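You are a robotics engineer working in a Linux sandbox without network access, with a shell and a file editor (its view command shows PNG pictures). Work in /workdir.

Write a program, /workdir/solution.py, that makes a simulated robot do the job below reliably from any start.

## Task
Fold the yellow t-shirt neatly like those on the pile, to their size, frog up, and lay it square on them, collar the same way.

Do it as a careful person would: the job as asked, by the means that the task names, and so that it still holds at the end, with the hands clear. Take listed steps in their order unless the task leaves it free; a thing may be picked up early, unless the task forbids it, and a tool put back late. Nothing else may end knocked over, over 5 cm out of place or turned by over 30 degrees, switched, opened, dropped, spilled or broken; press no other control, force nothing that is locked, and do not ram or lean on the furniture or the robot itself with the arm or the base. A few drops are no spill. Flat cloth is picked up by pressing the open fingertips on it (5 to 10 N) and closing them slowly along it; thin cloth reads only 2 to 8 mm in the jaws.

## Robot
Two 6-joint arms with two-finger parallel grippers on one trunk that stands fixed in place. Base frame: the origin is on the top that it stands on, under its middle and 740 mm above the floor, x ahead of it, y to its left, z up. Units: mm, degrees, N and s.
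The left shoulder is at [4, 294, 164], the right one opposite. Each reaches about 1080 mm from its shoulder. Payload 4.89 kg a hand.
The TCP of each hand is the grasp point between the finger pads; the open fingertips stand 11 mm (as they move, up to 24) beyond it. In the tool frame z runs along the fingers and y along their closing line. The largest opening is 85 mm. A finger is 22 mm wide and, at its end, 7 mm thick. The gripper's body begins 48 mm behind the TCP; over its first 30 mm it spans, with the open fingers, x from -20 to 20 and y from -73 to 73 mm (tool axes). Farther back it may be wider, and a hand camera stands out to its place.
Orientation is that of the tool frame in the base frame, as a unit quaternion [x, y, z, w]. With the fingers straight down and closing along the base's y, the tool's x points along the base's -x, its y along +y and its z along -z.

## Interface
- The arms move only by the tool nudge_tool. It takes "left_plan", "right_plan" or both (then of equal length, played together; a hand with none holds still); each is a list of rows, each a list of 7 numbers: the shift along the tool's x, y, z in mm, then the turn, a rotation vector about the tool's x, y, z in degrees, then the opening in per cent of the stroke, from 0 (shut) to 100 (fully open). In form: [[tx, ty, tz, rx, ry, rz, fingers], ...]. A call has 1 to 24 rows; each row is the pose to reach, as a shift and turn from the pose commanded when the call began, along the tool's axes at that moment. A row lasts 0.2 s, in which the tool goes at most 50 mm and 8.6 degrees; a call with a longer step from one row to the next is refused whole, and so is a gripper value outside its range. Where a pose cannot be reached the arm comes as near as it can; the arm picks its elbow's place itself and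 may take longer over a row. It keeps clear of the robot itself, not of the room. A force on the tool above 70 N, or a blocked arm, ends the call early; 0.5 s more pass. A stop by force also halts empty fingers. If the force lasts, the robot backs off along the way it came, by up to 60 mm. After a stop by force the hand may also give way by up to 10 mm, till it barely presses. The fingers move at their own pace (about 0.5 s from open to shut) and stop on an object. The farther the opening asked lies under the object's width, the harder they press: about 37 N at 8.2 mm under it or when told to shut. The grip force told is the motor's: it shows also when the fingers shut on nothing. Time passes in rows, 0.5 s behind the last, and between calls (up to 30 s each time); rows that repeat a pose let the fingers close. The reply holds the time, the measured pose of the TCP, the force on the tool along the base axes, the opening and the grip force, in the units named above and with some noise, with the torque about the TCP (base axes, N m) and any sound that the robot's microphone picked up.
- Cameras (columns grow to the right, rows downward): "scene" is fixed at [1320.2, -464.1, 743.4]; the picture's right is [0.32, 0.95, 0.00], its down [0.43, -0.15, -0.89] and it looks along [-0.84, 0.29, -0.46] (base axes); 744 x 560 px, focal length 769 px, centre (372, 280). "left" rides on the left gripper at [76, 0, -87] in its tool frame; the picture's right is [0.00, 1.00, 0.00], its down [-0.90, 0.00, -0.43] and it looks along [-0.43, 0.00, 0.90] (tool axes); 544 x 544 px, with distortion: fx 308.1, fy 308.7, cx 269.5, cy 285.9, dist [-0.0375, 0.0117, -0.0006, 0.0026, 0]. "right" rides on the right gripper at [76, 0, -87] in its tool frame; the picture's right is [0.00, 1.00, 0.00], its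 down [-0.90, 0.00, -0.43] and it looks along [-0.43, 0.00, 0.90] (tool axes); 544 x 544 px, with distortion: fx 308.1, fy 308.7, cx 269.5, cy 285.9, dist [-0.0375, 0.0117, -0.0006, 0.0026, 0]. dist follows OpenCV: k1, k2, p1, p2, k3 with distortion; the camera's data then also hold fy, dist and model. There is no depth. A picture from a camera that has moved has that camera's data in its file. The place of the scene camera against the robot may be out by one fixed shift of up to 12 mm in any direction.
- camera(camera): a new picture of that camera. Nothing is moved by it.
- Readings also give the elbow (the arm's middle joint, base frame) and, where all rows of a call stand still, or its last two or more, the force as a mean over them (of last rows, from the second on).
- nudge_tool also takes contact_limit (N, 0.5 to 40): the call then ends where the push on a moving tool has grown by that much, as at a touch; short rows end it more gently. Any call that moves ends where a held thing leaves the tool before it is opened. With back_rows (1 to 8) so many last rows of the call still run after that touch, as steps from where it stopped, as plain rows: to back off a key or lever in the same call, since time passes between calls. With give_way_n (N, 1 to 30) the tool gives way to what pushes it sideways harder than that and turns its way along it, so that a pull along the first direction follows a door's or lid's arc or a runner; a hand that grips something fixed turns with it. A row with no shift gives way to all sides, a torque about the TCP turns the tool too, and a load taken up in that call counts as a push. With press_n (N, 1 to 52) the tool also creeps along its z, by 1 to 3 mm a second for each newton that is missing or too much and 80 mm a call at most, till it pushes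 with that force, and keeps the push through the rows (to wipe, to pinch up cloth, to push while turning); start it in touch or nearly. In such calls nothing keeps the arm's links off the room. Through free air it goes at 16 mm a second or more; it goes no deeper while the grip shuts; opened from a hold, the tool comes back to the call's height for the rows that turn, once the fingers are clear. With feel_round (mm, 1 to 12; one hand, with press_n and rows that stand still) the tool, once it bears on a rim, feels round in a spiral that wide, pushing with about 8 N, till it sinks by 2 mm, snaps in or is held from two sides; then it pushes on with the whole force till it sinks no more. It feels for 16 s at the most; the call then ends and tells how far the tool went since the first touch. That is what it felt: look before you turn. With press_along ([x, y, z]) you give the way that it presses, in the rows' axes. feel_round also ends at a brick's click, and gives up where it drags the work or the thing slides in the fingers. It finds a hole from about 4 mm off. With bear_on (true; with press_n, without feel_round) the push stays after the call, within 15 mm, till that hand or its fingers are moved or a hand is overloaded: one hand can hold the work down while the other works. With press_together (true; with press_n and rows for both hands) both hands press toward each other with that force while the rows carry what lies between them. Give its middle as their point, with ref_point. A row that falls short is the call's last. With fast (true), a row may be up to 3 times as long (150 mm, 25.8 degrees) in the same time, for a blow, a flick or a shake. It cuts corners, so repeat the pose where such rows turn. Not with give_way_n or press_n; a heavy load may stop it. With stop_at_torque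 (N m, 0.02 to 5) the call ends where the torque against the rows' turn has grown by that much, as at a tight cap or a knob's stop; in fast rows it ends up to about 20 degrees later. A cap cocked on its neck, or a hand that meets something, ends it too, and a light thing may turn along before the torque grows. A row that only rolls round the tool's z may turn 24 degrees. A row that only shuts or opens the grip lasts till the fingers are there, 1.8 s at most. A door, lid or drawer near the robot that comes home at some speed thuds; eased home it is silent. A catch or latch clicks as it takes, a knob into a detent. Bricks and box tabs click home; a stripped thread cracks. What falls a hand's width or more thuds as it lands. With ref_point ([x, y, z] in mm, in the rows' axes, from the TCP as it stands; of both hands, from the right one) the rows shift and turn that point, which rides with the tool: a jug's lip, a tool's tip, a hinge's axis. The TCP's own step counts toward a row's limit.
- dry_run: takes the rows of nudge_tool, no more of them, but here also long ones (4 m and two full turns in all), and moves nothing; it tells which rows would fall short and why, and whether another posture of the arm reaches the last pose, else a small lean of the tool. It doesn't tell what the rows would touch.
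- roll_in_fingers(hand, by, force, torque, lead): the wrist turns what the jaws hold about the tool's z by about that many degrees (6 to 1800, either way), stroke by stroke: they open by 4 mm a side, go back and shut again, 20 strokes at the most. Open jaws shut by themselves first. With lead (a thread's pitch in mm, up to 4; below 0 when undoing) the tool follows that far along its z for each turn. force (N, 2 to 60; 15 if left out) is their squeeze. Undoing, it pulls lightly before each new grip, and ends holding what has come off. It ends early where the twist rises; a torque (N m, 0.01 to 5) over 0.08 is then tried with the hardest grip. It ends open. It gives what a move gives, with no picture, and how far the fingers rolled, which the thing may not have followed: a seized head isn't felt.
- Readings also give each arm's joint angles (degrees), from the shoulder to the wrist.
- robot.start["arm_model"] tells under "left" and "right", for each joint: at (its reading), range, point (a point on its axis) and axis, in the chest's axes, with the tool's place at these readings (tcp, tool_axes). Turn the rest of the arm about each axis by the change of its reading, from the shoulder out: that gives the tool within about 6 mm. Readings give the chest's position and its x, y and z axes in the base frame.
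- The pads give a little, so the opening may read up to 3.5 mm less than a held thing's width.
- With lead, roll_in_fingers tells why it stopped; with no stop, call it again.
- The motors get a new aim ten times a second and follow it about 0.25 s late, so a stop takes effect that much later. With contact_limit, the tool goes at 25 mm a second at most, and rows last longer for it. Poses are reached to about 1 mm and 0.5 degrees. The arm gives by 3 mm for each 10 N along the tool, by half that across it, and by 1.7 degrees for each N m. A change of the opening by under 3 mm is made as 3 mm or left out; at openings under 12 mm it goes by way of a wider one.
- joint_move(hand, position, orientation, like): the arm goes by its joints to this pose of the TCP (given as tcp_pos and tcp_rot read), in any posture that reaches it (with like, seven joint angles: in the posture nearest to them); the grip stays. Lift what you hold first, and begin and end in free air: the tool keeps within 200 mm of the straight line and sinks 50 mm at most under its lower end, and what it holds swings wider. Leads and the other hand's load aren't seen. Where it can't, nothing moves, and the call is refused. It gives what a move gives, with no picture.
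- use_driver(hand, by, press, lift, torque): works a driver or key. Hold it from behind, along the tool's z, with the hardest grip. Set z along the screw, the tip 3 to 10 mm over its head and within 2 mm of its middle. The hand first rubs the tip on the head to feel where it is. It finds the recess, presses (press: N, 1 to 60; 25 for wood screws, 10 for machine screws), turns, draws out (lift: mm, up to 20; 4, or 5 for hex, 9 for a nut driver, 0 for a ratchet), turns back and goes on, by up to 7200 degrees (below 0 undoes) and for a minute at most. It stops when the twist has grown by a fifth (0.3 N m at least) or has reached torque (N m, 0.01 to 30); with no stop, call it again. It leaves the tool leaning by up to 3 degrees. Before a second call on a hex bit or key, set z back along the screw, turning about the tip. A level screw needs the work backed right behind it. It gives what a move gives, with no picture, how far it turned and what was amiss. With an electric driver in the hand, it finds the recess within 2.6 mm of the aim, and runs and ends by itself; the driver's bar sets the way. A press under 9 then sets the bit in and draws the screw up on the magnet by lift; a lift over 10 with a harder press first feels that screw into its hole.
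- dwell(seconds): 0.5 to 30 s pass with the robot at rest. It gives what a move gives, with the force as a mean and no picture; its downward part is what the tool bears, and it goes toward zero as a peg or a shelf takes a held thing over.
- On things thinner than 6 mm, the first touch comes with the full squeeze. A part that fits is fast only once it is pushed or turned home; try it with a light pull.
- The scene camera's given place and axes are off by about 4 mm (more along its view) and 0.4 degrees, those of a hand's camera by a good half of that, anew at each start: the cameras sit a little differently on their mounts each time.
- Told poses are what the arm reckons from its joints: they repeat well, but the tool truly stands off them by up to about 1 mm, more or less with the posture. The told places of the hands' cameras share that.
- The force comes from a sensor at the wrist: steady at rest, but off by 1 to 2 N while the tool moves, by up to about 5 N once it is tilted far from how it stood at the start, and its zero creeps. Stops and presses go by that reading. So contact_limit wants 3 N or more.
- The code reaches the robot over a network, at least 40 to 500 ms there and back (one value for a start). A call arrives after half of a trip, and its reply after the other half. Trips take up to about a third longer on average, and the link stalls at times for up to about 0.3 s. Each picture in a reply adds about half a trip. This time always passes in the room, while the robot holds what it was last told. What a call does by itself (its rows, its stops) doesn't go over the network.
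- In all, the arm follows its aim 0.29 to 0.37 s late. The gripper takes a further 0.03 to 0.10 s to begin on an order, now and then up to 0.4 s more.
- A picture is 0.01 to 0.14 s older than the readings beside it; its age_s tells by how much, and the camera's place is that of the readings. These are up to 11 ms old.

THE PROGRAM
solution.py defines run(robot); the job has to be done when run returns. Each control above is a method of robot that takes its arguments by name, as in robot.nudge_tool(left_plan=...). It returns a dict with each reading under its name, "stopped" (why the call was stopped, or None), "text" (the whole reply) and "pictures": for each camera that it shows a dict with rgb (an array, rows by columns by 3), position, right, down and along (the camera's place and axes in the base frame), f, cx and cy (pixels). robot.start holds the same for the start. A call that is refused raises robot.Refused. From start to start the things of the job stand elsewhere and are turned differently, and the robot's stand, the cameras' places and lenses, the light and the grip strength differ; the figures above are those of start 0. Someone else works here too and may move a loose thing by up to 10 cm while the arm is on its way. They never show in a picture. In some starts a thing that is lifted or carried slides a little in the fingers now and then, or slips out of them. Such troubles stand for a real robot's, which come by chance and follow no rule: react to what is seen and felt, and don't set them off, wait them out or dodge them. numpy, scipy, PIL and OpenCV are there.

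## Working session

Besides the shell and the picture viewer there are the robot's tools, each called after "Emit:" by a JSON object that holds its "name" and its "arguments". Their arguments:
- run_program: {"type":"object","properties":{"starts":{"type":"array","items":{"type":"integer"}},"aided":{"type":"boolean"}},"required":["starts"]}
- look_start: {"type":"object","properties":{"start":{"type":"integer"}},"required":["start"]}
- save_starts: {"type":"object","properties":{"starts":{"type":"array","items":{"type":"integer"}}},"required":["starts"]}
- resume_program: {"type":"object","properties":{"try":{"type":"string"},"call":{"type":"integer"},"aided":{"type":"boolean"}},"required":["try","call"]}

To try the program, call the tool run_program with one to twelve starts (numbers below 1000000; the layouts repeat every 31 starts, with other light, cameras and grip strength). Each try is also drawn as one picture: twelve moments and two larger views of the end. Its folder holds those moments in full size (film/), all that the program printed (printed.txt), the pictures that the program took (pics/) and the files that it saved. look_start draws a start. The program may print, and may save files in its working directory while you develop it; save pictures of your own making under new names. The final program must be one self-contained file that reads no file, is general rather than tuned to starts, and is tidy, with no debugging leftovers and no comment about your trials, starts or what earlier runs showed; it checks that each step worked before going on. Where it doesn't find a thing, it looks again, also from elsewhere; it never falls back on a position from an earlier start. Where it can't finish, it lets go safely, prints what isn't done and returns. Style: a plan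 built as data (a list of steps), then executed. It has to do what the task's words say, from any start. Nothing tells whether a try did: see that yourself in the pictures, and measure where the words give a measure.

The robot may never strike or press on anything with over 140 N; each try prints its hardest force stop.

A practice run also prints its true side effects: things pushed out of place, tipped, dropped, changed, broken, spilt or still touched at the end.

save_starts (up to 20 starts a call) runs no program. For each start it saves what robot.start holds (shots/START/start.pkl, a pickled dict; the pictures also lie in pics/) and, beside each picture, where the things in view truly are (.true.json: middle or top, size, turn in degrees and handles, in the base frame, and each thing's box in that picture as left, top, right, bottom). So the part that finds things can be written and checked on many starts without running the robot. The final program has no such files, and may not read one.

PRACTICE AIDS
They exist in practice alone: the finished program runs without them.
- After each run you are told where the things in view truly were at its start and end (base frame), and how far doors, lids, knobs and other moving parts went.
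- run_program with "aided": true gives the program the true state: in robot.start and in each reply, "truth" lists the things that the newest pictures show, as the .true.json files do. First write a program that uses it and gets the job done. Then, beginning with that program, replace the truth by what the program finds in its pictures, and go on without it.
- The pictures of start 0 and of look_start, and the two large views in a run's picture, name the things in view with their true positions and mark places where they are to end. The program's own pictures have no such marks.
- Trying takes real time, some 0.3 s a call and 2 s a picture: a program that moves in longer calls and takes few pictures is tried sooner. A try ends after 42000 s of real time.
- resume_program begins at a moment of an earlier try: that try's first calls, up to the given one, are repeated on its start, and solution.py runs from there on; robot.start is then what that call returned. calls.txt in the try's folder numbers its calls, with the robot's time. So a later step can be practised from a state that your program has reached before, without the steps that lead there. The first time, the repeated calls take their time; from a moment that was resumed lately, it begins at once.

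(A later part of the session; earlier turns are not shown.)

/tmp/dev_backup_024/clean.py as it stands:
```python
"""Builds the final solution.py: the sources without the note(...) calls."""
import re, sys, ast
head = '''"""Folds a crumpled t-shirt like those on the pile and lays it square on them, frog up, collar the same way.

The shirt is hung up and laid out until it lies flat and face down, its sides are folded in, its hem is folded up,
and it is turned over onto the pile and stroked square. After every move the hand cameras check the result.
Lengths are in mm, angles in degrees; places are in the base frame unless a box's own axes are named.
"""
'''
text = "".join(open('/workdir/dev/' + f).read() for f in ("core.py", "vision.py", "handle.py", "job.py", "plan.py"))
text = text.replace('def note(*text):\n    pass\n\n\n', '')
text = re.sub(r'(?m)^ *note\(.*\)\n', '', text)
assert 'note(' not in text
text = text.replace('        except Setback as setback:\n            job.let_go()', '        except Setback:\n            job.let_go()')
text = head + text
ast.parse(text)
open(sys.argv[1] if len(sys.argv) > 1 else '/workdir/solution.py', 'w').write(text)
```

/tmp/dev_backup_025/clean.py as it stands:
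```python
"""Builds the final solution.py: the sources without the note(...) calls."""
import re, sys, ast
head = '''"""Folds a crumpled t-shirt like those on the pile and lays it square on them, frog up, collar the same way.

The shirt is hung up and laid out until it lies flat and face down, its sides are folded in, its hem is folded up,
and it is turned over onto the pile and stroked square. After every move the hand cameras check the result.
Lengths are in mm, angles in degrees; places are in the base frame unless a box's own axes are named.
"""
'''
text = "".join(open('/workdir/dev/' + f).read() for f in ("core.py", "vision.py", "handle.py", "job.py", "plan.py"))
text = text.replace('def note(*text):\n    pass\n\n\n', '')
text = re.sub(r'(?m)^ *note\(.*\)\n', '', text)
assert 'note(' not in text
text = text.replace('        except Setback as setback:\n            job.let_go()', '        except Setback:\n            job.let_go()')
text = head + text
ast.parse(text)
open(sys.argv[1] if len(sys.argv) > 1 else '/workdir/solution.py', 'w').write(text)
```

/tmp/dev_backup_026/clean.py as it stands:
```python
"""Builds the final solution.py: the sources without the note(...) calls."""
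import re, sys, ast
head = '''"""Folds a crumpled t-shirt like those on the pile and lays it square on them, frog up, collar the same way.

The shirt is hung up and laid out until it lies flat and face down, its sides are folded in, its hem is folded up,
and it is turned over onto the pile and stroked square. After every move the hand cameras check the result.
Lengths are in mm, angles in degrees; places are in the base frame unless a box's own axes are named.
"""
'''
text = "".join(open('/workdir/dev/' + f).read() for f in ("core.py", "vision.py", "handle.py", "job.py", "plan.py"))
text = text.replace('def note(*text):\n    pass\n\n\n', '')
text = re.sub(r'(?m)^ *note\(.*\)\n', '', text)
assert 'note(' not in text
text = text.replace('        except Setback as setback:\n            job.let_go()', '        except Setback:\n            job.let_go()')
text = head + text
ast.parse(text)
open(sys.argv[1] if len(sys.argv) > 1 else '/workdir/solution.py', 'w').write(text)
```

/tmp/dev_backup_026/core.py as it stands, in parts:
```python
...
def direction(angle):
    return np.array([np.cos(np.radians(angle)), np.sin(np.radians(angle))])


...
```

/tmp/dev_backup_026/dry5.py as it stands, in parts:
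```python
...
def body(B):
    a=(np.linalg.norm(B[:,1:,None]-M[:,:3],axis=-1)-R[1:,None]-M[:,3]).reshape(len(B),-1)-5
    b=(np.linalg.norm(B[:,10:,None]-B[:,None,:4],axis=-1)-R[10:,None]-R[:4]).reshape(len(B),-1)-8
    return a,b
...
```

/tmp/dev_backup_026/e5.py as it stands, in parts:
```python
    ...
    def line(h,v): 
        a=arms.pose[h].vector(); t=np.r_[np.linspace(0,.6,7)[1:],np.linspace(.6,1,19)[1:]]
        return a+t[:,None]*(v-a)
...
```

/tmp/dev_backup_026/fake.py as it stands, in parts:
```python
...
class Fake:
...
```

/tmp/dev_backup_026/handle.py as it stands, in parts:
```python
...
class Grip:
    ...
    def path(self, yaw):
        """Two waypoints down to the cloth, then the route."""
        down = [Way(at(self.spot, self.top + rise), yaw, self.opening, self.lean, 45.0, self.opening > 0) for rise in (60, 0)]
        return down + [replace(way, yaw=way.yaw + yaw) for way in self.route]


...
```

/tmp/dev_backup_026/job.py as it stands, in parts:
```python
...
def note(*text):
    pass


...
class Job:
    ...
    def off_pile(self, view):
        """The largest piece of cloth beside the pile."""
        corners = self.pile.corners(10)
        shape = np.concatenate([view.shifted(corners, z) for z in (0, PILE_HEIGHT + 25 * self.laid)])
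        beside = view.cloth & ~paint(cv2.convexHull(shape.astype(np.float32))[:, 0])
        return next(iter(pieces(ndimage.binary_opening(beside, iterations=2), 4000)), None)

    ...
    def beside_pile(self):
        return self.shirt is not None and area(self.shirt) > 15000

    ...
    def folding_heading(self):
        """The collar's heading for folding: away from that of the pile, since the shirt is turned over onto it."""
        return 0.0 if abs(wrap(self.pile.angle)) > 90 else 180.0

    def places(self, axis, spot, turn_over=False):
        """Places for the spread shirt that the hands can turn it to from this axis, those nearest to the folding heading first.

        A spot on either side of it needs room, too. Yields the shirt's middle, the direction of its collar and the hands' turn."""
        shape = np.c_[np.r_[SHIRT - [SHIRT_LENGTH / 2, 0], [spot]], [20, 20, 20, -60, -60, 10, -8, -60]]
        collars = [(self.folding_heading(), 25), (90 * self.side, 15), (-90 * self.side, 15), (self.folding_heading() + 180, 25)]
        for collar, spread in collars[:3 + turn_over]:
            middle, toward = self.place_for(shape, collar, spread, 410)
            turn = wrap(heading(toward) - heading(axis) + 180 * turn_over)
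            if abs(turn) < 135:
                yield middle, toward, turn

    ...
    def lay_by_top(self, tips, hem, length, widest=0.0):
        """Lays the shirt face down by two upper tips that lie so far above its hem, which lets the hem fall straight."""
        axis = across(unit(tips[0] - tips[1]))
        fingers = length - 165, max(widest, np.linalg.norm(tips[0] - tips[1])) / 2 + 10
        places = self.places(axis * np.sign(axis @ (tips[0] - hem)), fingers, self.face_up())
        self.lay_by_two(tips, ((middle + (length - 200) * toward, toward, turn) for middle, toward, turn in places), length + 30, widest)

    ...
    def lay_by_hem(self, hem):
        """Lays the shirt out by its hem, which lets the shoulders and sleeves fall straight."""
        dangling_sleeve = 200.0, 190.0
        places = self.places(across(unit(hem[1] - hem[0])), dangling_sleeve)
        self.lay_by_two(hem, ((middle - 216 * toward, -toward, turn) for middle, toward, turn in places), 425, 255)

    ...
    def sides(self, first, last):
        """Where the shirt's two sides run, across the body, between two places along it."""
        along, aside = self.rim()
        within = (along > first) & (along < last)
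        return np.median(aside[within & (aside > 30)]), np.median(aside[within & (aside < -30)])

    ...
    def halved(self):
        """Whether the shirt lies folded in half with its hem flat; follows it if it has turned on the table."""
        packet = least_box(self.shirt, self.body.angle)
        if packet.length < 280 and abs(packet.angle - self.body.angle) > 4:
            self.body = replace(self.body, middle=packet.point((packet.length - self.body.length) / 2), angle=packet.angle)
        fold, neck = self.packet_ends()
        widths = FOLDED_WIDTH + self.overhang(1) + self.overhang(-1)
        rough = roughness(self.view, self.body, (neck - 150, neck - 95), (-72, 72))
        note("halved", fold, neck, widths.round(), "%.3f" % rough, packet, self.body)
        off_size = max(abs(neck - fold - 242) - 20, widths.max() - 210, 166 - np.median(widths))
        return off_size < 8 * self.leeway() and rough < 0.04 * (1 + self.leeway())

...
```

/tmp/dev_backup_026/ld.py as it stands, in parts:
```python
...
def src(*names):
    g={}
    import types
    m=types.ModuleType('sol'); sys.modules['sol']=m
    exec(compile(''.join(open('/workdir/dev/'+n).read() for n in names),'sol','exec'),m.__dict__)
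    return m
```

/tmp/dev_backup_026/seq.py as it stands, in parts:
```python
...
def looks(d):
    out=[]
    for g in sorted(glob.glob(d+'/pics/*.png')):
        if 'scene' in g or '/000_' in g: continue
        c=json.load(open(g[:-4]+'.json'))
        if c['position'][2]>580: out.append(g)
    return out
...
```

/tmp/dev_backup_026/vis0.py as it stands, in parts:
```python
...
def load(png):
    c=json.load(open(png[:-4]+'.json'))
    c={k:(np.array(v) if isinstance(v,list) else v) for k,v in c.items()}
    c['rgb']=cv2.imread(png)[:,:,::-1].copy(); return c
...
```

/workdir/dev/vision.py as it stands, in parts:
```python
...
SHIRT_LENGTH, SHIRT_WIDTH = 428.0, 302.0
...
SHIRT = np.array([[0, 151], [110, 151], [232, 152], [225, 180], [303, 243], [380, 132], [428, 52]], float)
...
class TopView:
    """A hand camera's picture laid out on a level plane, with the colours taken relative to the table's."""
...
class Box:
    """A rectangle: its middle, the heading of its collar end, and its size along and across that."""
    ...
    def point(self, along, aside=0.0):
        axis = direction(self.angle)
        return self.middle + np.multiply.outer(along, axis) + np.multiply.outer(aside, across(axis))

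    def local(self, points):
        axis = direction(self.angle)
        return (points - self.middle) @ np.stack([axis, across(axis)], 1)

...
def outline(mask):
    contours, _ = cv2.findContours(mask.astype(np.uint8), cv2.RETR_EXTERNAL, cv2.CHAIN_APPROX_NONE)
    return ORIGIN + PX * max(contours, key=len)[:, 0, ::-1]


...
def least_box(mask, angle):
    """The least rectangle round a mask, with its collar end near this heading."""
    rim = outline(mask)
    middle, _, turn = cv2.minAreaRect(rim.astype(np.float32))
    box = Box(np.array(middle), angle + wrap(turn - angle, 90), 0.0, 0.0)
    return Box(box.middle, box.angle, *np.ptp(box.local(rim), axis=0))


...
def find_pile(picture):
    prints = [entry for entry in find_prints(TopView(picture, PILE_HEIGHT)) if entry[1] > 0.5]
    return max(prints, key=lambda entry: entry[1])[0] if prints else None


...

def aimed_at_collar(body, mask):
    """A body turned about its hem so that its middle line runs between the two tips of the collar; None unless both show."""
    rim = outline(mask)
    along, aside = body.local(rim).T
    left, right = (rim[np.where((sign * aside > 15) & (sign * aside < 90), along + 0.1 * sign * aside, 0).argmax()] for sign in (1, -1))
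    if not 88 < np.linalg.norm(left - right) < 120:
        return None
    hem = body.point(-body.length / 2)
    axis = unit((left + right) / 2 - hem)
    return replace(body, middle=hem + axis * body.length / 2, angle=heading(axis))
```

```bash
cd /workdir; python3 - <<'E'
import re
p='dev/job.py'; s=open(p).read()
def rep(a,b):
    global s
    assert s.count(a)==1,(a,s.count(a))
    s=s.replace(a,b)
rep('''    def places(self, axis, spot, turn_over=False):''','''    def places(self, axis, spots, turn_over=False):''')
rep('''        A spot on either side of it needs room, too. Yields the shirt's middle, the direction of its collar and the hands' turn."""
        shape = np.c_[np.r_[SHIRT - [SHIRT_LENGTH / 2, 0], [spot]], [20, 20, 20, -60, -60, 10, -8, -60]]
''','''        Some spots on either side of it need room, too. Yields the shirt's middle, the direction of its collar and the hands' turn."""
        shape = np.c_[np.r_[SHIRT - [SHIRT_LENGTH / 2, 0], spots], [20, 20, 20, -60, -60, 10, -8] + [-60] * len(spots)]
''')
rep('''        fingers = length - 165, max(widest, np.linalg.norm(tips[0] - tips[1])) / 2 + 10
''','''        fingers = [(length - back, max(widest, np.linalg.norm(tips[0] - tips[1])) / 2 + 10) for back in (165, 255)]
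''')
rep('''        dangling_sleeve = 200.0, 190.0
''','''        dangling_sleeve = [(200.0, 190.0)]
''')
rep('''        """Whether the shirt lies folded in half with its hem flat; follows it if it has turned on the table."""''',
    '''        """Whether the shirt lies folded in half with its hem flat and its collar in the middle; follows it if it has turned."""''')
rep('''        note("halved", fold, neck, widths.round(), "%.3f" % rough, packet, self.body)
        off_size = max(abs(neck - fold - 242) - 20, widths.max() - 210, 166 - np.median(widths))
''','''        halves = replace(self.body, middle=self.body.point(0.0, np.mean(self.sides(fold + 25, neck - 45))))
        collar = halves.local(np.mean(collar_tips(halves, self.shirt), 0))[1]
        note("halved", fold, neck, widths.round(), "%.3f" % rough, packet, self.body, "collar %.0f" % collar)
        off_size = max(abs(neck - fold - 242) - 20, widths.max() - 210, 166 - np.median(widths), abs(collar) - 18)
''')
open(p,'w').write(s)
p='dev/vision.py'; s=open(p).read()
rep('''def aimed_at_collar(body, mask):
    """A body turned about its hem so that its middle line runs between the two tips of the collar; None unless both show."""
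    rim = outline(mask)
    along, aside = body.local(rim).T
    left, right = (rim[np.where((sign * aside > 15) & (sign * aside < 90), along + 0.1 * sign * aside, 0).argmax()] for sign in (1, -1))
''','''def collar_tips(body, mask):
    """The foremost places of the cloth to the left and to the right of a body's middle line."""
    rim = outline(mask)
    along, aside = body.local(rim).T
    return [rim[np.where((out > 15) & (out < 90), along + 0.1 * out, 0).argmax()] for out in (aside, -aside)]


def aimed_at_collar(body, mask):
    """A body turned about its hem so that its middle line runs between the two tips of the collar; None unless both show."""
    left, right = collar_tips(body, mask)
''')
open(p,'w').write(s)
E
cat > /tmp/col2.py <<'E'
import sys,re; sys.path[:0]=['/tmp','/workdir/dev']
from fake import *
import seq
from multiprocessing import Pool
np.set_printoptions(precision=0,suppress=True,linewidth=250)
S=src('core.py','vision.py','handle.py','job.py')
T={228:-10,229:-1,230:-15,231:6,234:3,235:-4,236:-7,237:-9,238:-11,240:-9,241:-6,242:-12,244:-23,245:-3,246:6,248:-9,249:31,250:21,265:-1,232:-15,239:-17,247:-2,264:-10}
def one(d):
    s=int(d.split('start')[1]); j=S.Job(Fake(s%31))
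    P=[g for g in sorted(glob.glob(d+'/pics/*.png')) if '/000_' not in g and 'scene' not in g]
    pile=None
    for g in P[:6]: pile=pile or S.find_pile(load(g))
    j.pile=pile; j.side=np.sign(pile.middle[1]); last=None
    for g in seq.looks(d)[::-1]:
        j.view=S.TopView(load(g),4.0); j.laid=True; j.shirt=j.off_pile(j.view)
        if j.beside_pile(): last=g; break
    j.laid=False; j.shirt=j.off_pile(j.view)
    pk=S.least_box(j.shirt,j.folding_heading())
    res=[]
    for da in (-3.9,0,3.9):
        out=[]; S.note=lambda *a: out.append(a[-1])
        a=pk.angle+da
        j.body=S.Box(pk.middle+S.direction(a)*(pk.length-428)/2,a,428,302)
        ok=j.halved(); res.append((ok,out[-1]))
    return s,'len %.0f'%pk.length,res,T.get(s)
with Pool(4) as p:
    for r in p.imap(one,sorted(glob.glob('runs/02[3456]_*'))): print(*r,flush=True)
E
nproc; timeout 550 python3 /tmp/col2.py
```

```text
2multiprocessing.pool.RemoteTraceback: 
"""
Traceback (most recent call last):
  File "/tmp/col2.py", line 13, in one
    j.pile=pile; j.side=np.sign(pile.middle[1]); last=None
                                ^^^^^^^^^^^
AttributeError: 'NoneType' object has no attribute 'middle'
"""

The above exception was the direct cause of the following exception:

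Traceback (most recent call last):
  File "/tmp/col2.py", line 27, in <module>
    for r in p.imap(one,sorted(glob.glob('runs/02[3456]_*'))): print(*r,flush=True)
             ~~~~~~^^^^^^^^^^^^^^^^^^^^^^^^^^^^^^^^^^^^^^^^^^
AttributeError: 'NoneType' object has no attribute 'middle'
```

```bash
cd /workdir; sed -i "s/02\[3456\]_/02[456]_/; s/Pool(4)/Pool(2)/" /tmp/col2.py; time timeout 550 python3 /tmp/col2.py
```

```text
217 len 244 [(np.False_, 'collar 20'), (np.True_, 'collar 13'), (np.True_, 'collar 5')] None
218 len 247 [(np.True_, 'collar 8'), (np.True_, 'collar -1'), (np.True_, 'collar -6')] None
219 len 230 [(np.True_, 'collar -1'), (np.True_, 'collar -9'), (np.True_, 'collar -17')] None
220 len 241 [(np.True_, 'collar -1'), (np.True_, 'collar -10'), (np.False_, 'collar -18')] None
221 len 250 [(np.True_, 'collar 14'), (np.True_, 'collar 4'), (np.True_, 'collar -5')] None
222 len 249 [(np.False_, 'collar 21'), (np.True_, 'collar 12'), (np.True_, 'collar 4')] None
223 len 236 [(np.True_, 'collar 0'), (np.True_, 'collar -10'), (np.False_, 'collar -19')] None
224 len 242 [(np.True_, 'collar -13'), (np.False_, 'collar -23'), (np.False_, 'collar -32')] None
225 len 256 [(np.True_, 'collar 8'), (np.True_, 'collar -0'), (np.True_, 'collar -7')] None
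226 len 249 [(np.True_, 'collar 8'), (np.True_, 'collar -2'), (np.True_, 'collar -8')] None
227 len 241 [(np.True_, 'collar 12'), (np.True_, 'collar 3'), (np.True_, 'collar -6')] None
243 len 247 [(np.True_, 'collar 10'), (np.True_, 'collar 1'), (np.True_, 'collar -8')] None
228 len 244 [(np.True_, 'collar 14'), (np.True_, 'collar 6'), (np.True_, 'collar 0')] -10
229 len 247 [(np.True_, 'collar 16'), (np.True_, 'collar 7'), (np.True_, 'collar -1')] -1
230 len 247 [(np.True_, 'collar 10'), (np.True_, 'collar 4'), (np.True_, 'collar -4')] -15
231 len 241 [(np.True_, 'collar 7'), (np.True_, 'collar -2'), (np.True_, 'collar -8')] 6
232 len 240 [(np.False_, 'collar 18'), (np.True_, 'collar 9'), (np.True_, 'collar -0')] -15
233 len 258 [(np.False_, 'collar -4'), (np.False_, 'collar -15'), (np.False_, 'collar -25')] None
234 len 231 [(np.True_, 'collar 6'), (np.True_, 'collar -3'), (np.True_, 'collar -11')] 3
235 len 248 [(np.True_, 'collar 11'), (np.True_, 'collar 2'), (np.True_, 'collar -8')] -4
236 len 245 [(np.False_, 'collar 12'), (np.True_, 'collar 4'), (np.False_, 'collar -5')] -7
237 len 248 [(np.True_, 'collar 11'), (np.True_, 'collar 2'), (np.True_, 'collar -7')] -9
238 len 246 [(np.True_, 'collar 2'), (np.True_, 'collar -7'), (np.True_, 'collar -15')] -11
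239 len 243 [(np.True_, 'collar 13'), (np.True_, 'collar 6'), (np.True_, 'collar -4')] -17
240 len 242 [(np.False_, 'collar 22'), (np.True_, 'collar 15'), (np.True_, 'collar 5')] -9
241 len 231 [(np.True_, 'collar 11'), (np.True_, 'collar 3'), (np.True_, 'collar -5')] -6
242 len 241 [(np.True_, 'collar 11'), (np.True_, 'collar 2'), (np.True_, 'collar -3')] -12
244 len 241 [(np.True_, 'collar 15'), (np.True_, 'collar 10'), (np.True_, 'collar 2')] -23
245 len 246 [(np.True_, 'collar 0'), (np.True_, 'collar -8'), (np.True_, 'collar -15')] -3
246 len 244 [(np.True_, 'collar -3'), (np.True_, 'collar -12'), (np.False_, 'collar -21')] 6
247 len 236 [(np.True_, 'collar 7'), (np.True_, 'collar -1'), (np.True_, 'collar -10')] -2
248 len 252 [(np.True_, 'collar 7'), (np.True_, 'collar -2'), (np.True_, 'collar -11')] -9
249 len 253 [(np.True_, 'collar -17'), (np.False_, 'collar -26'), (np.False_, 'collar -31')] 31
250 len 238 [(np.True_, 'collar 2'), (np.True_, 'collar -8'), (np.True_, 'collar -16')] 21
264 len 237 [(np.True_, 'collar 13'), (np.True_, 'collar 7'), (np.True_, 'collar -2')] -10
265 len 241 [(np.True_, 'collar 6'), (np.True_, 'collar -5'), (np.True_, 'collar -13')] -1
real	0m5.899s
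user	0m9.885s
sys	0m1.194s
```

```bash
cd /workdir; python3 - <<'E'
p='dev/job.py'; s=open(p).read()
a='''        halves = replace(self.body, middle=self.body.point(0.0, np.mean(self.sides(fold + 25, neck - 45))))
        collar = halves.local(np.mean(collar_tips(halves, self.shirt), 0))[1]
'''
b='''        centred = replace(packet, middle=self.body.point((fold + neck) / 2 - 10, np.mean(self.sides(fold + 25, neck - 45))))
        collar = centred.local(np.mean(collar_tips(centred, self.shirt), 0))[1]
'''
assert a in s
s=s.replace(a,b).replace("abs(collar) - 18)","abs(collar) - 19)")
open(p,'w').write(s)
E
python3 /tmp/col2.py | sed 's/np\.//g'; (time python3 dev/t.py 9 13 14 25 27 28 26 16 > /tmp/t_a.txt) 2>&1 | grep real & (python3 dev/t.py 9 13 14 25 27 28 26 16 -late > /tmp/t_b.txt); wait; cat /tmp/t_a.txt /tmp/t_b.txt
```

```text
217 len 244 [(True_, 'collar 14'), (True_, 'collar 13'), (True_, 'collar 14')] None
218 len 247 [(True_, 'collar -1'), (True_, 'collar -1'), (True_, 'collar -1')] None
219 len 230 [(True_, 'collar -10'), (True_, 'collar -9'), (True_, 'collar -8')] None
220 len 241 [(True_, 'collar -9'), (True_, 'collar -10'), (True_, 'collar -10')] None
221 len 250 [(True_, 'collar 5'), (True_, 'collar 4'), (True_, 'collar 4')] None
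222 len 249 [(True_, 'collar 13'), (True_, 'collar 12'), (True_, 'collar 13')] None
223 len 236 [(True_, 'collar -8'), (True_, 'collar -10'), (True_, 'collar -11')] None
224 len 242 [(False_, 'collar -22'), (False_, 'collar -23'), (False_, 'collar -23')] None
225 len 256 [(True_, 'collar -1'), (True_, 'collar -0'), (True_, 'collar 0')] None
226 len 249 [(True_, 'collar -1'), (True_, 'collar -2'), (True_, 'collar -2')] None
227 len 241 [(True_, 'collar 3'), (True_, 'collar 3'), (True_, 'collar 3')] None
243 len 247 [(True_, 'collar 1'), (True_, 'collar 1'), (True_, 'collar 1')] None
228 len 244 [(True_, 'collar 5'), (True_, 'collar 6'), (True_, 'collar 6')] -10
229 len 247 [(True_, 'collar 7'), (True_, 'collar 7'), (True_, 'collar 7')] -1
230 len 247 [(True_, 'collar 5'), (True_, 'collar 4'), (True_, 'collar 5')] -15
231 len 241 [(True_, 'collar -1'), (True_, 'collar -2'), (True_, 'collar -1')] 6
232 len 240 [(True_, 'collar 10'), (True_, 'collar 9'), (True_, 'collar 8')] -15
233 len 258 [(False_, 'collar -13'), (False_, 'collar -15'), (False_, 'collar -16')] None
234 len 231 [(True_, 'collar -2'), (True_, 'collar -3'), (True_, 'collar -2')] 3
235 len 248 [(True_, 'collar 2'), (True_, 'collar 2'), (True_, 'collar 1')] -4
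236 len 245 [(False_, 'collar 4'), (True_, 'collar 4'), (False_, 'collar 4')] -7
237 len 248 [(True_, 'collar 2'), (True_, 'collar 2'), (True_, 'collar 2')] -9
238 len 246 [(True_, 'collar -7'), (True_, 'collar -7'), (True_, 'collar -7')] -11
239 len 243 [(True_, 'collar 6'), (True_, 'collar 6'), (True_, 'collar 5')] -17
240 len 242 [(True_, 'collar 14'), (True_, 'collar 15'), (True_, 'collar 14')] -9
241 len 231 [(True_, 'collar 3'), (True_, 'collar 3'), (True_, 'collar 3')] -6
242 len 241 [(True_, 'collar 2'), (True_, 'collar 2'), (True_, 'collar 2')] -12
244 len 241 [(True_, 'collar 9'), (True_, 'collar 10'), (True_, 'collar 11')] -23
245 len 246 [(True_, 'collar -9'), (True_, 'collar -8'), (True_, 'collar -9')] -3
246 len 244 [(True_, 'collar -12'), (True_, 'collar -12'), (True_, 'collar -13')] 6
247 len 236 [(True_, 'collar -1'), (True_, 'collar -1'), (True_, 'collar -1')] -2
248 len 252 [(True_, 'collar -2'), (True_, 'collar -2'), (True_, 'collar -2')] -9
249 len 253 [(False_, 'collar -26'), (False_, 'collar -26'), (False_, 'collar -25')] 31
250 len 238 [(True_, 'collar -7'), (True_, 'collar -8'), (True_, 'collar -7')] 21
264 len 237 [(True_, 'collar 7'), (True_, 'collar 7'), (True_, 'collar 6')] -10
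265 len 241 [(True_, 'collar -3'), (True_, 'collar -5'), (True_, 'collar -4')] -1
real	2m48.128s
9 [462. 187. 180.] 643 t=216 | one r10 near | ends r8 | sleeves r13 ->-10 | hem r11 L15 ->-10 | SIDES [ 422. -160.] -10 r8 L25 choice strain 5 r9 |  r0 L35 choice strain 15 r6 L30 choice strain 10 r6 L25 choice strain 5 r10 near | half r7 | pile r17 | uncurl r24 r24 | drag r14 r14 | drag r14 r14 | drag r14 r14 | off r7 FAR | 
13 [428. 215. 212.] 643 t=221 | one r10 near | ends r15 | sleeves r9 ->-10 | hem r9 ->-5 | SIDES [ 422. -100.] -5 r10 r7 |  r15 | half r11 | pile r15 | uncurl r13 r13 | drag r11 r11 | drag r11 r11 | drag r14 r14 | off r14 FAR | 
14 [403. 187. 174.] 643 t=217 | one r10 near | ends r14 | sleeves r12 ->-15 | hem r13 ->-5 | SIDES [ 427. -120.] -5 r10 r9 |  r10 | half r15 | pile r17 | uncurl r17 r17 | drag r14 r14 | drag r14 r14 | drag r14 r14 | off r7 FAR | 
16 [ 216. -214.  -23.] 700 t=230 | one r10 near | ends r20 | sleeves r11 ->180 | hem r15 ->180 | SIDES [428. 110.] 180 r20 r9 |  r15 | half r10 | pile r7 ROOM -2 {} {'left': array([ 370., -208.,  122., -113.]), 'right': array([ 318., -329.,  122.,   67.])} | uncurl r11 r11 | drag r13 r13 | drag r5 r10 near r7 FAR | drag r-1 r15 FAR r7 FAR | off r3 L15 FAR | 
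25 [398. 250. 175.] 643 t=213 | one r10 near | ends r10 | sleeves r9 ->-15 | hem r10 ->-5 | SIDES [422. -60.] -5 r6 r13 |  r14 | half r17 | pile r10 | uncurl r22 r22 | drag r14 r14 | drag r14 r14 | drag r14 r14 | off r3 FAR | 
26 [330. 169. 203.] 545 t=231 | one r10 near | ends r11 | sleeves r7 ->-20 | hem r8 L25 choice strain 5 r6 L25 choice strain 5 r8 L25 choice strain 5 ->-10 | SIDES [ 322. -130.] -10 r-18 L35 choice strain 30 PULL r8 |  r-4 L20 choice strain 1 ROOM -4 {'most': 21} {'left': array([ 381., -313.,    5.,  -10.]), 'right': array([ 125., -179.,    5.,  -10.])} | half r9 | pile r12 | uncurl r17 r17 | drag r12 r12 | drag r12 r12 | drag r11 r11 | off r8 FAR | 
27 [417. 209. 167.] 700 t=215 | one r10 near | ends r18 | sleeves r11 ->-10 | hem r12 ->-5 | SIDES [ 432. -110.] -5 r11 L15 r11 |  r15 | half r9 | pile r17 | uncurl r10 r10 | drag r13 r13 | drag r13 r13 | drag r13 r13 | off r10 FAR | 
28 [435. 227. 163.] 700 t=226 | one r10 near | ends r14 | sleeves r-8 L25 choice strain 10 r10 ->90 | hem r12 ->-5 | SIDES [447. -90.] -5 r12 r9 |  r15 | half r15 | pile r17 | uncurl r11 r11 | drag r13 r13 | drag r13 r13 | drag r12 r12 | off r9 FAR | 
9 [462. 187. 180.] 643 t=237 | one r10 near | ends r8 | hem r15 ->-10 | top r10 ->90 | hem r16 ->-10 | SIDES [ 422. -160.] -10 r8 L25 choice strain 5 r9 |  r0 L35 choice strain 15 r6 L30 choice strain 10 r6 L25 choice strain 5 r10 near | half r7 | pile r17 | uncurl r24 r24 | drag r14 r14 | drag r14 r14 | drag r14 r14 | off r7 FAR | 
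13 [428. 215. 212.] 643 t=245 | one r10 near | ends r15 | hem r10 ->-5 | top r14 ->90 | hem r16 ->-5 | SIDES [ 422. -100.] -5 r10 r7 |  r15 | half r11 | pile r15 | uncurl r13 r13 | drag r11 r11 | drag r11 r11 | drag r14 r14 | off r14 FAR | 
14 [403. 187. 174.] 643 t=193 | one r10 near | ends r14 | hem r11 ->-5 | SIDES [ 427. -120.] -5 r10 r9 |  r10 | half r15 | pile r17 | uncurl r17 r17 | drag r14 r14 | drag r14 r14 | drag r14 r14 | off r7 FAR | 
16 [ 216. -214.  -23.] 700 t=234 | one r10 near | ends r20 | hem r9 ->-95 | hem r10 ->180 | SIDES [428. 110.] 180 r18 r11 |  r15 | half r10 | pile r7 ROOM -2 {} {'left': array([ 370., -208.,  122., -113.]), 'right': array([ 318., -329.,  122.,   67.])} | uncurl r11 r11 | drag r13 r13 | drag r5 r10 near r7 FAR | drag r-1 r15 FAR r7 FAR | off r3 L15 FAR | 
25 [398. 250. 175.] 643 t=235 | one r10 near | ends r10 | hem r13 ->-5 | top r11 ->85 | hem r12 ->-5 | SIDES [422. -60.] -5 r6 r13 |  r14 | half r17 | pile r10 | uncurl r22 r22 | drag r14 r14 | drag r14 r14 | drag r14 r14 | off r3 FAR | 
26 [330. 169. 203.] 545 t=205 | one r10 near | ends r11 | hem r10 L15 ->-10 | SIDES [ 322. -130.] -10 r-18 L35 choice strain 30 PULL r8 |  r-4 L20 choice strain 1 ROOM -4 {'most': 21} {'left': array([ 381., -313.,    5.,  -10.]), 'right': array([ 125., -179.,    5.,  -10.])} | half r9 | pile r12 | uncurl r17 r17 | drag r12 r12 | drag r12 r12 | drag r11 r11 | off r8 FAR | 
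27 [417. 209. 167.] 700 t=236 | one r10 near | ends r18 | hem r13 ->-5 | top r10 ->90 | hem r13 ->-5 | SIDES [ 432. -110.] -5 r11 L15 r11 |  r15 | half r9 | pile r17 | uncurl r10 r10 | drag r13 r13 | drag r13 r13 | drag r13 r13 | off r10 FAR | 
28 [435. 227. 163.] 700 t=195 | one r10 near | ends r14 | hem r13 ->-5 | SIDES [447. -90.] -5 r12 r9 |  r15 | half r15 | pile r17 | uncurl r11 r11 | drag r13 r13 | drag r13 r13 | drag r12 r12 | off r9 FAR | 
```

```bash
cd /workdir; python3 dev/clean.py && cp solution.py dev/final_027.py && diff dev/final_026.py solution.py; sed -n 1,40p dev/smoke.py; python3 -m pyflakes solution.py 2>&1 | head
```

```text
687,688c687,688
< def aimed_at_collar(body, mask):
<     """A body turned about its hem so that its middle line runs between the two tips of the collar; None unless both show."""
---
> def collar_tips(body, mask):
>     """The foremost places of the cloth to the left and to the right of a body's middle line."""
691c691,696
<     left, right = (rim[np.where((sign * aside > 15) & (sign * aside < 90), along + 0.1 * sign * aside, 0).argmax()] for sign in (1, -1))
---
>     return [rim[np.where((out > 15) & (out < 90), along + 0.1 * out, 0).argmax()] for out in (aside, -aside)]
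> 
> 
> def aimed_at_collar(body, mask):
>     """A body turned about its hem so that its middle line runs between the two tips of the collar; None unless both show."""
>     left, right = collar_tips(body, mask)
962c967
<     def places(self, axis, spot, turn_over=False):
---
>     def places(self, axis, spots, turn_over=False):
965,966c970,971
<         A spot on either side of it needs room, too. Yields the shirt's middle, the direction of its collar and the hands' turn."""
<         shape = np.c_[np.r_[SHIRT - [SHIRT_LENGTH / 2, 0], [spot]], [20, 20, 20, -60, -60, 10, -8, -60]]
---
>         Some spots on either side of it need room, too. Yields the shirt's middle, the direction of its collar and the hands' turn."""
>         shape = np.c_[np.r_[SHIRT - [SHIRT_LENGTH / 2, 0], spots], [20, 20, 20, -60, -60, 10, -8] + [-60] * len(spots)]
1098c1103
<         fingers = length - 165, max(widest, np.linalg.norm(tips[0] - tips[1])) / 2 + 10
---
>         fingers = [(length - back, max(widest, np.linalg.norm(tips[0] - tips[1])) / 2 + 10) for back in (165, 255)]
1118c1123
<         dangling_sleeve = 200.0, 190.0
---
>         dangling_sleeve = [(200.0, 190.0)]
1273c1278
<         """Whether the shirt lies folded in half with its hem flat; follows it if it has turned on the table."""
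---
>         """Whether the shirt lies folded in half with its hem flat and its collar in the middle; follows it if it has turned."""
1280c1285,1287
<         off_size = max(abs(neck - fold - 242) - 20, widths.max() - 210, 166 - np.median(widths))
---
>         centred = replace(packet, middle=self.body.point((fold + neck) / 2 - 10, np.mean(self.sides(fold + 25, neck - 45))))
>         collar = centred.local(np.mean(collar_tips(centred, self.shirt), 0))[1]
>         off_size = max(abs(neck - fold - 242) - 20, widths.max() - 210, 166 - np.median(widths), abs(collar) - 19)
import sys; sys.path.insert(0,'/workdir/dev')
from fake import *
np.set_printoptions(precision=1,suppress=True,linewidth=250)
os.chdir('/tmp'); 
if os.path.exists('log.txt'): os.remove('log.txt')
run=sys.argv[1]; files=sys.argv[2:] or ["core.py","vision.py","handle.py","job.py","plan.py","devwrap.py","main.py"]
S=src(*files)
seq=[g for g in sorted(glob.glob(f'/workdir/runs/{run}/pics/*.png')) if not os.path.basename(g).startswith('000')]
seq+=seq[-2:]*30
f=Fake(int(run.split('start')[1])%31)
def camera(camera):
    g=seq.pop(0); print('PIC',camera,g); assert camera in g
    return {'pictures':{camera:load(g)}}
f.camera=camera
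S.Arms.width=lambda s,h:max(6.,float(s.reading[h+'_gripper_width']))
t=time.process_time(); S.run(f); print('cpu',time.process_time()-t)
python3.13: No module named pyflakes
```

```bash
cd /workdir; timeout 400 python3 dev/smoke.py 026_start241 ../solution.py 2>&1 | tail -6
```

```text
PIC right /workdir/runs/026_start241/pics/211_right.png
PIC left /workdir/runs/026_start241/pics/212_left.png
PIC right /workdir/runs/026_start241/pics/216_right.png
PIC left /workdir/runs/026_start241/pics/217_left.png
The shirt lies folded on the pile.
cpu 43.317480242
```

Emit:
{"name": "run_program", "arguments": {"starts": [251,252,253,254,255,256,257,258,259,260,261,262], "aided": false}}

```text
start 251: the program ran to its end; ended at 1020 s after 351 calls; force stops 0; side effects: none; picture: runs/027_start251/film.png
truly, at the start (base frame, mm): yellow t-shirt middle [345.0, -120.0, 26.0], its own corners (two of the hem, then the upper outer ends) [[327.0, -114.0, 1.0], [363.0, -170.0, 1.0], [387.0, -206.0, 5.0], [276.0, -49.0, 1.0]], the middle of its top edge [350.0, -235.0, 1.0], 24% lying open; empty portion cup middle [534.0, -584.0, 15.0], turned 90.0 degrees; empty portion cup middle [590.0, -610.0, 15.0], turned 90.0 degrees; empty portion cup middle [450.0, -616.0, 15.0], turned 90.0 degrees; empty baking case middle [488.0, -706.0, 15.0], turned 90.0 degrees; empty baking case middle [580.0, -720.0, 15.0], turned 90.0 degrees; sprinkle dish middle [320.0, -620.0, 23.0], turned 90.0 degrees; folded yellow t-shirt middle [342.0, 301.0, 31.0], turned 70.0 degrees; empty baking case middle [396.0, -732.0, 15.0], turned 90.0 degrees; folded yellow t-shirt middle [347.0, 306.0, 10.0], turned 68.0 degrees
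truly, at the end (base frame, mm): yellow t-shirt middle [440.0, -36.0, 9.0], its own corners (two of the hem, then the upper outer ends) [[211.0, 103.0, 10.0], [226.0, -145.0, 2.0], [520.0, -211.0, 1.0], [496.0, 127.0, 1.0]], the middle of its top edge [632.0, -31.0, 2.0], 81% lying open; folded yellow t-shirt middle [342.0, 301.0, 31.0], turned 70.0 degrees; folded yellow t-shirt middle [347.0, 306.0, 10.0], turned 68.0 degrees
Not done: spread the shirt face down; fold in the first side; fold in the second side; fold the hem up to the shoulders; turn the shirt over onto the pile; smooth and square it on the pile.

start 252: the program ran to its end; ended at 171 s after 71 calls; force stops 0; side effects: none; picture: runs/027_start252/film.png
truly, at the start (base frame, mm): yellow t-shirt middle [410.0, -81.0, 26.0], its own corners (two of the hem, then the upper outer ends) [[395.0, -69.0, 1.0], [408.0, -135.0, 1.0], [416.0, -176.0, 5.0], [372.0, 10.0, 1.0]], the middle of its top edge [371.0, -190.0, 1.0], 24% lying open; empty portion cup middle [590.0, -610.0, 15.0], turned 90.0 degrees; empty portion cup middle [534.0, -584.0, 15.0], turned 90.0 degrees; empty portion cup middle [450.0, -616.0, 15.0], turned 90.0 degrees; empty baking case middle [580.0, -720.0, 15.0], turned 90.0 degrees; empty baking case middle [488.0, -706.0, 15.0], turned 90.0 degrees
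truly, at the end (base frame, mm): yellow t-shirt middle [323.0, 287.0, 56.0], its own corners (two of the hem, then the upper outer ends) [[225.0, 288.0, 56.0], [257.0, 338.0, 56.0], [331.0, 314.0, 50.0], [314.0, 284.0, 47.0]], the middle of its top edge [233.0, 336.0, 55.0], 25% lying open; folded yellow t-shirt middle [309.0, 293.0, 31.0], turned 72.0 degrees; folded yellow t-shirt middle [314.0, 299.0, 10.0], turned 69.0 degrees
The shirt lies folded on the pile.

start 253: the program ran to its end; ended at 496 s after 193 calls; force stops 0; side effects: none; picture: runs/027_start253/film.png
truly, at the start (base frame, mm): yellow t-shirt middle [263.0, -110.0, 26.0], its own corners (two of the hem, then the upper outer ends) [[245.0, -107.0, 1.0], [291.0, -156.0, 1.0], [320.0, -186.0, 5.0], [182.0, -53.0, 1.0]], the middle of its top edge [290.0, -222.0, 1.0], 24% lying open; empty portion cup middle [484.0, -584.0, 15.0], turned 90.0 degrees; folded yellow t-shirt middle [372.0, 277.0, 31.0], turned 85.0 degrees; empty portion cup middle [400.0, -616.0, 15.0], turned 90.0 degrees; empty portion cup middle [540.0, -610.0, 15.0], turned 90.0 degrees; folded yellow t-shirt middle [374.0, 290.0, 10.0], turned 82.0 degrees; sprinkle dish middle [270.0, -620.0, 23.0], turned 90.0 degrees; empty baking case middle [438.0, -706.0, 15.0], turned 90.0 degrees
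truly, at the end (base frame, mm): yellow t-shirt middle [382.0, 278.0, 55.0], its own corners (two of the hem, then the upper outer ends) [[291.0, 260.0, 54.0], [306.0, 341.0, 50.0], [384.0, 303.0, 51.0], [371.0, 296.0, 50.0]], the middle of its top edge [276.0, 304.0, 53.0], 28% lying open; folded yellow t-shirt middle [371.0, 276.0, 31.0], turned 87.0 degrees; folded yellow t-shirt middle [373.0, 287.0, 10.0], turned 84.0 degrees
The shirt lies folded on the pile.

start 254: the program ran to its end; ended at 305 s after 108 calls; force stops 0; side effects: none; picture: runs/027_start254/film.png
truly, at the start (base frame, mm): yellow t-shirt middle [366.0, -32.0, 26.0], its own corners (two of the hem, then the upper outer ends) [[348.0, -29.0, 1.0], [391.0, -80.0, 1.0], [418.0, -112.0, 5.0], [289.0, 29.0, 1.0]], the middle of its top edge [386.0, -146.0, 1.0], 24% lying open; empty portion cup middle [534.0, -584.0, 15.0], turned 90.0 degrees; empty portion cup middle [450.0, -616.0, 15.0], turned 90.0 degrees; empty portion cup middle [590.0, -610.0, 15.0], turned 90.0 degrees; sprinkle dish middle [320.0, -620.0, 23.0], turned 90.0 degrees; empty baking case middle [488.0, -706.0, 15.0], turned 90.0 degrees; empty baking case middle [580.0, -720.0, 15.0], turned 90.0 degrees; empty baking case middle [396.0, -732.0, 15.0], turned 90.0 degrees
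truly, at the end (base frame, mm): yellow t-shirt middle [286.0, 322.0, 55.0], its own corners (two of the hem, then the upper outer ends) [[233.0, 269.0, 52.0], [188.0, 346.0, 48.0], [273.0, 341.0, 53.0], [266.0, 317.0, 50.0]], the middle of its top edge [177.0, 293.0, 43.0], 29% lying open; folded yellow t-shirt middle [280.0, 315.0, 31.0], turned 112.0 degrees; folded yellow t-shirt middle [277.0, 323.0, 10.0], turned 110.0 degrees
The shirt lies folded on the pile.

start 255: the program ran to its end; ended at 749 s after 305 calls; force stops 0; side effects: none; picture: runs/027_start255/film.png
truly, at the start (base frame, mm): yellow t-shirt middle [281.0, -149.0, 26.0], its own corners (two of the hem, then the upper outer ends) [[265.0, -139.0, 1.0], [287.0, -202.0, 1.0], [302.0, -241.0, 5.0], [230.0, -64.0, 1.0]], the middle of its top edge [260.0, -262.0, 1.0], 24% lying open; empty portion cup middle [434.0, -584.0, 15.0], turned 90.0 degrees; empty portion cup middle [350.0, -616.0, 15.0], turned 90.0 degrees; empty portion cup middle [490.0, -610.0, 15.0], turned 90.0 degrees; sprinkle dish middle [220.0, -620.0, 23.0], turned 90.0 degrees; empty baking case middle [388.0, -706.0, 15.0], turned 90.0 degrees; empty baking case middle [480.0, -720.0, 15.0], turned 90.0 degrees; empty baking case middle [296.0, -732.0, 15.0], turned 90.0 degrees
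truly, at the end (base frame, mm): yellow t-shirt middle [220.0, 200.0, 64.0], its own corners (two of the hem, then the upper outer ends) [[142.0, 260.0, 68.0], [210.0, 274.0, 47.0], [194.0, 205.0, 86.0], [168.0, 164.0, 55.0]], the middle of its top edge [153.0, 262.0, 56.0], 21% lying open; folded yellow t-shirt middle [212.0, 213.0, 31.0], turned 65.0 degrees; folded yellow t-shirt middle [218.0, 215.0, 10.0], turned 63.0 degrees
Not done: smooth and square it on the pile.

start 256: the program ran to its end; ended at 981 s after 360 calls; force stops 0; side effects: none; picture: runs/027_start256/film.png
truly, at the start (base frame, mm): yellow t-shirt middle [418.0, -143.0, 26.0], its own corners (two of the hem, then the upper outer ends) [[401.0, -135.0, 1.0], [430.0, -196.0, 1.0], [448.0, -234.0, 5.0], [359.0, -64.0, 1.0]], the middle of its top edge [408.0, -258.0, 1.0], 24% lying open; empty portion cup middle [534.0, -584.0, 15.0], turned 90.0 degrees; empty portion cup middle [590.0, -610.0, 15.0], turned 90.0 degrees; empty portion cup middle [450.0, -616.0, 15.0], turned 90.0 degrees; empty baking case middle [488.0, -706.0, 15.0], turned 90.0 degrees; empty baking case middle [580.0, -720.0, 15.0], turned 90.0 degrees; folded yellow t-shirt middle [374.0, 316.0, 31.0], turned 108.0 degrees; sprinkle dish middle [320.0, -620.0, 23.0], turned 90.0 degrees
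truly, at the end (base frame, mm): yellow t-shirt middle [414.0, -22.0, 11.0], its own corners (two of the hem, then the upper outer ends) [[225.0, -76.0, 4.0], [186.0, 66.0, 2.0], [472.0, 42.0, 1.0], [571.0, -123.0, 20.0]], the middle of its top edge [566.0, 12.0, 5.0], 69% lying open; folded yellow t-shirt middle [374.0, 316.0, 31.0], turned 108.0 degrees; folded yellow t-shirt middle [372.0, 321.0, 10.0], turned 105.0 degrees
Not done: spread the shirt face down; fold in the first side; fold in the second side; fold the hem up to the shoulders; turn the shirt over onto the pile; smooth and square it on the pile.

start 257: the program ran to its end; ended at 225 s after 90 calls; force stops 0; side effects: none; picture: runs/027_start257/film.png
truly, at the start (base frame, mm): yellow t-shirt middle [369.0, -109.0, 26.0], its own corners (two of the hem, then the upper outer ends) [[350.0, -109.0, 1.0], [401.0, -152.0, 1.0], [433.0, -179.0, 5.0], [282.0, -61.0, 1.0]], the middle of its top edge [407.0, -218.0, 1.0], 24% lying open; folded yellow t-shirt middle [462.0, 187.0, 31.0], turned 90.0 degrees; folded yellow t-shirt middle [463.0, 197.0, 10.0], turned 87.0 degrees; empty portion cup middle [534.0, -584.0, 15.0], turned 90.0 degrees; empty portion cup middle [590.0, -610.0, 15.0], turned 90.0 degrees; empty portion cup middle [450.0, -616.0, 15.0], turned 90.0 degrees
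truly, at the end (base frame, mm): yellow t-shirt middle [470.0, 193.0, 55.0], its own corners (two of the hem, then the upper outer ends) [[390.0, 176.0, 56.0], [395.0, 212.0, 52.0], [428.0, 145.0, 56.0], [460.0, 221.0, 51.0]], the middle of its top edge [362.0, 196.0, 43.0], 25% lying open; folded yellow t-shirt middle [462.0, 187.0, 31.0], turned 90.0 degrees; folded yellow t-shirt middle [463.0, 197.0, 10.0], turned 87.0 degrees
The shirt lies folded on the pile.

start 258: the program ran to its end; ended at 217 s after 88 calls; force stops 0; side effects: none; picture: runs/027_start258/film.png
truly, at the start (base frame, mm): yellow t-shirt middle [388.0, -61.0, 26.0], its own corners (two of the hem, then the upper outer ends) [[369.0, -57.0, 1.0], [411.0, -109.0, 1.0], [437.0, -142.0, 5.0], [313.0, 4.0, 1.0]], the middle of its top edge [403.0, -175.0, 1.0], 24% lying open; empty portion cup middle [534.0, -584.0, 15.0], turned 90.0 degrees; empty portion cup middle [450.0, -616.0, 15.0], turned 90.0 degrees; empty portion cup middle [590.0, -610.0, 15.0], turned 90.0 degrees; folded yellow t-shirt middle [424.0, 325.0, 31.0], turned 109.0 degrees; sprinkle dish middle [320.0, -620.0, 23.0], turned 90.0 degrees; folded yellow t-shirt middle [422.0, 331.0, 10.0], turned 107.0 degrees; empty baking case middle [488.0, -706.0, 15.0], turned 90.0 degrees; empty baking case middle [580.0, -720.0, 15.0], turned 90.0 degrees
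truly, at the end (base frame, mm): yellow t-shirt middle [435.0, 324.0, 56.0], its own corners (two of the hem, then the upper outer ends) [[361.0, 275.0, 50.0], [342.0, 307.0, 51.0], [460.0, 301.0, 55.0], [421.0, 340.0, 56.0]], the middle of its top edge [337.0, 299.0, 54.0], 24% lying open; folded yellow t-shirt middle [424.0, 327.0, 31.0], turned 108.0 degrees; folded yellow t-shirt middle [421.0, 331.0, 10.0], turned 105.0 degrees
The shirt lies folded on the pile.

start 259: the program ran to its end; ended at 203 s after 90 calls; force stops 0; side effects: none; picture: runs/027_start259/film.png
truly, at the start (base frame, mm): yellow t-shirt middle [311.0, -60.0, 26.0], its own corners (two of the hem, then the upper outer ends) [[294.0, -52.0, 1.0], [326.0, -111.0, 1.0], [347.0, -148.0, 5.0], [247.0, 16.0, 1.0]], the middle of its top edge [308.0, -175.0, 1.0], 24% lying open; empty portion cup middle [534.0, -584.0, 15.0], turned 90.0 degrees; empty portion cup middle [590.0, -610.0, 15.0], turned 90.0 degrees; empty portion cup middle [450.0, -616.0, 15.0], turned 90.0 degrees; empty baking case middle [488.0, -706.0, 15.0], turned 90.0 degrees; empty baking case middle [580.0, -720.0, 15.0], turned 90.0 degrees; sprinkle dish middle [320.0, -620.0, 23.0], turned 90.0 degrees; empty baking case middle [396.0, -732.0, 15.0], turned 90.0 degrees; folded yellow t-shirt middle [403.0, 326.0, 31.0], turned 106.0 degrees; folded yellow t-shirt middle [401.0, 329.0, 10.0], turned 104.0 degrees
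truly, at the end (base frame, mm): yellow t-shirt middle [420.0, 332.0, 55.0], its own corners (two of the hem, then the upper outer ends) [[360.0, 270.0, 53.0], [322.0, 375.0, 49.0], [433.0, 334.0, 64.0], [403.0, 317.0, 46.0]], the middle of its top edge [315.0, 297.0, 44.0], 28% lying open; folded yellow t-shirt middle [400.0, 327.0, 31.0], turned 103.0 degrees; folded yellow t-shirt middle [399.0, 329.0, 10.0], turned 101.0 degrees
The shirt lies folded on the pile.

start 260: the program ran to its end; ended at 224 s after 94 calls; force stops 0; side effects: none; picture: runs/027_start260/film.png
truly, at the start (base frame, mm): yellow t-shirt middle [249.0, 74.0, 26.0], its own corners (two of the hem, then the upper outer ends) [[263.0, 62.0, 1.0], [252.0, 128.0, 1.0], [245.0, 169.0, 5.0], [284.0, -18.0, 1.0]], the middle of its top edge [291.0, 182.0, 1.0], 24% lying open; lid middle [590.0, 645.0, 66.0], turned -90.0 degrees; take-home box middle [590.0, 645.0, 34.0], turned -90.0 degrees; folded yellow t-shirt middle [313.0, -224.0, 31.0], turned -66.0 degrees; sprinkle dish middle [280.0, 620.0, 23.0], turned -90.0 degrees; folded yellow t-shirt middle [315.0, -233.0, 10.0], turned -69.0 degrees
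truly, at the end (base frame, mm): yellow t-shirt middle [303.0, -228.0, 56.0], its own corners (two of the hem, then the upper outer ends) [[363.0, -139.0, 52.0], [372.0, -221.0, 52.0], [350.0, -242.0, 66.0], [328.0, -206.0, 66.0]], the middle of its top edge [403.0, -188.0, 43.0], 28% lying open; folded yellow t-shirt middle [318.0, -221.0, 31.0], turned -69.0 degrees; folded yellow t-shirt middle [320.0, -229.0, 10.0], turned -71.0 degrees
The shirt lies folded on the pile.

start 261: the program ran to its end; ended at 217 s after 89 calls; force stops 0; side effects: none; picture: runs/027_start261/film.png
truly, at the start (base frame, mm): yellow t-shirt middle [368.0, -141.0, 26.0], its own corners (two of the hem, then the upper outer ends) [[354.0, -128.0, 1.0], [363.0, -195.0, 1.0], [369.0, -236.0, 5.0], [336.0, -48.0, 1.0]], the middle of its top edge [323.0, -247.0, 1.0], 24% lying open; folded yellow t-shirt middle [428.0, 215.0, 31.0], turned 122.0 degrees; empty portion cup middle [534.0, -584.0, 15.0], turned 90.0 degrees; folded yellow t-shirt middle [426.0, 226.0, 10.0], turned 119.0 degrees; empty portion cup middle [590.0, -610.0, 15.0], turned 90.0 degrees; empty portion cup middle [450.0, -616.0, 15.0], turned 90.0 degrees; sprinkle dish middle [320.0, -620.0, 23.0], turned 90.0 degrees
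truly, at the end (base frame, mm): yellow t-shirt middle [437.0, 220.0, 55.0], its own corners (two of the hem, then the upper outer ends) [[402.0, 112.0, 56.0], [364.0, 203.0, 50.0], [421.0, 216.0, 50.0], [432.0, 180.0, 47.0]], the middle of its top edge [344.0, 164.0, 43.0], 27% lying open; folded yellow t-shirt middle [428.0, 215.0, 31.0], turned 122.0 degrees; folded yellow t-shirt middle [426.0, 226.0, 10.0], turned 119.0 degrees
The shirt lies folded on the pile.

start 262: the program ran to its end; ended at 424 s after 172 calls; force stops 0; side effects: none; picture: runs/027_start262/film.png
truly, at the start (base frame, mm): yellow t-shirt middle [295.0, -72.0, 26.0], its own corners (two of the hem, then the upper outer ends) [[281.0, -59.0, 1.0], [289.0, -125.0, 1.0], [295.0, -167.0, 5.0], [264.0, 22.0, 1.0]], the middle of its top edge [249.0, -178.0, 1.0], 24% lying open; empty portion cup middle [534.0, -584.0, 15.0], turned 90.0 degrees; empty portion cup middle [590.0, -610.0, 15.0], turned 90.0 degrees; empty portion cup middle [450.0, -616.0, 15.0], turned 90.0 degrees; folded yellow t-shirt middle [403.0, 187.0, 31.0], turned 84.0 degrees; empty baking case middle [580.0, -720.0, 15.0], turned 90.0 degrees; folded yellow t-shirt middle [405.0, 201.0, 10.0], turned 81.0 degrees; empty baking case middle [488.0, -706.0, 15.0], turned 90.0 degrees; sprinkle dish middle [320.0, -620.0, 23.0], turned 90.0 degrees; empty baking case middle [396.0, -732.0, 15.0], turned 90.0 degrees
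truly, at the end (base frame, mm): yellow t-shirt middle [416.0, 184.0, 56.0], its own corners (two of the hem, then the upper outer ends) [[339.0, 168.0, 50.0], [337.0, 245.0, 56.0], [409.0, 170.0, 56.0], [414.0, 209.0, 47.0]], the middle of its top edge [311.0, 205.0, 46.0], 25% lying open; folded yellow t-shirt middle [403.0, 187.0, 31.0], turned 84.0 degrees; folded yellow t-shirt middle [405.0, 201.0, 10.0], turned 81.0 degrees
The shirt lies folded on the pile.
```

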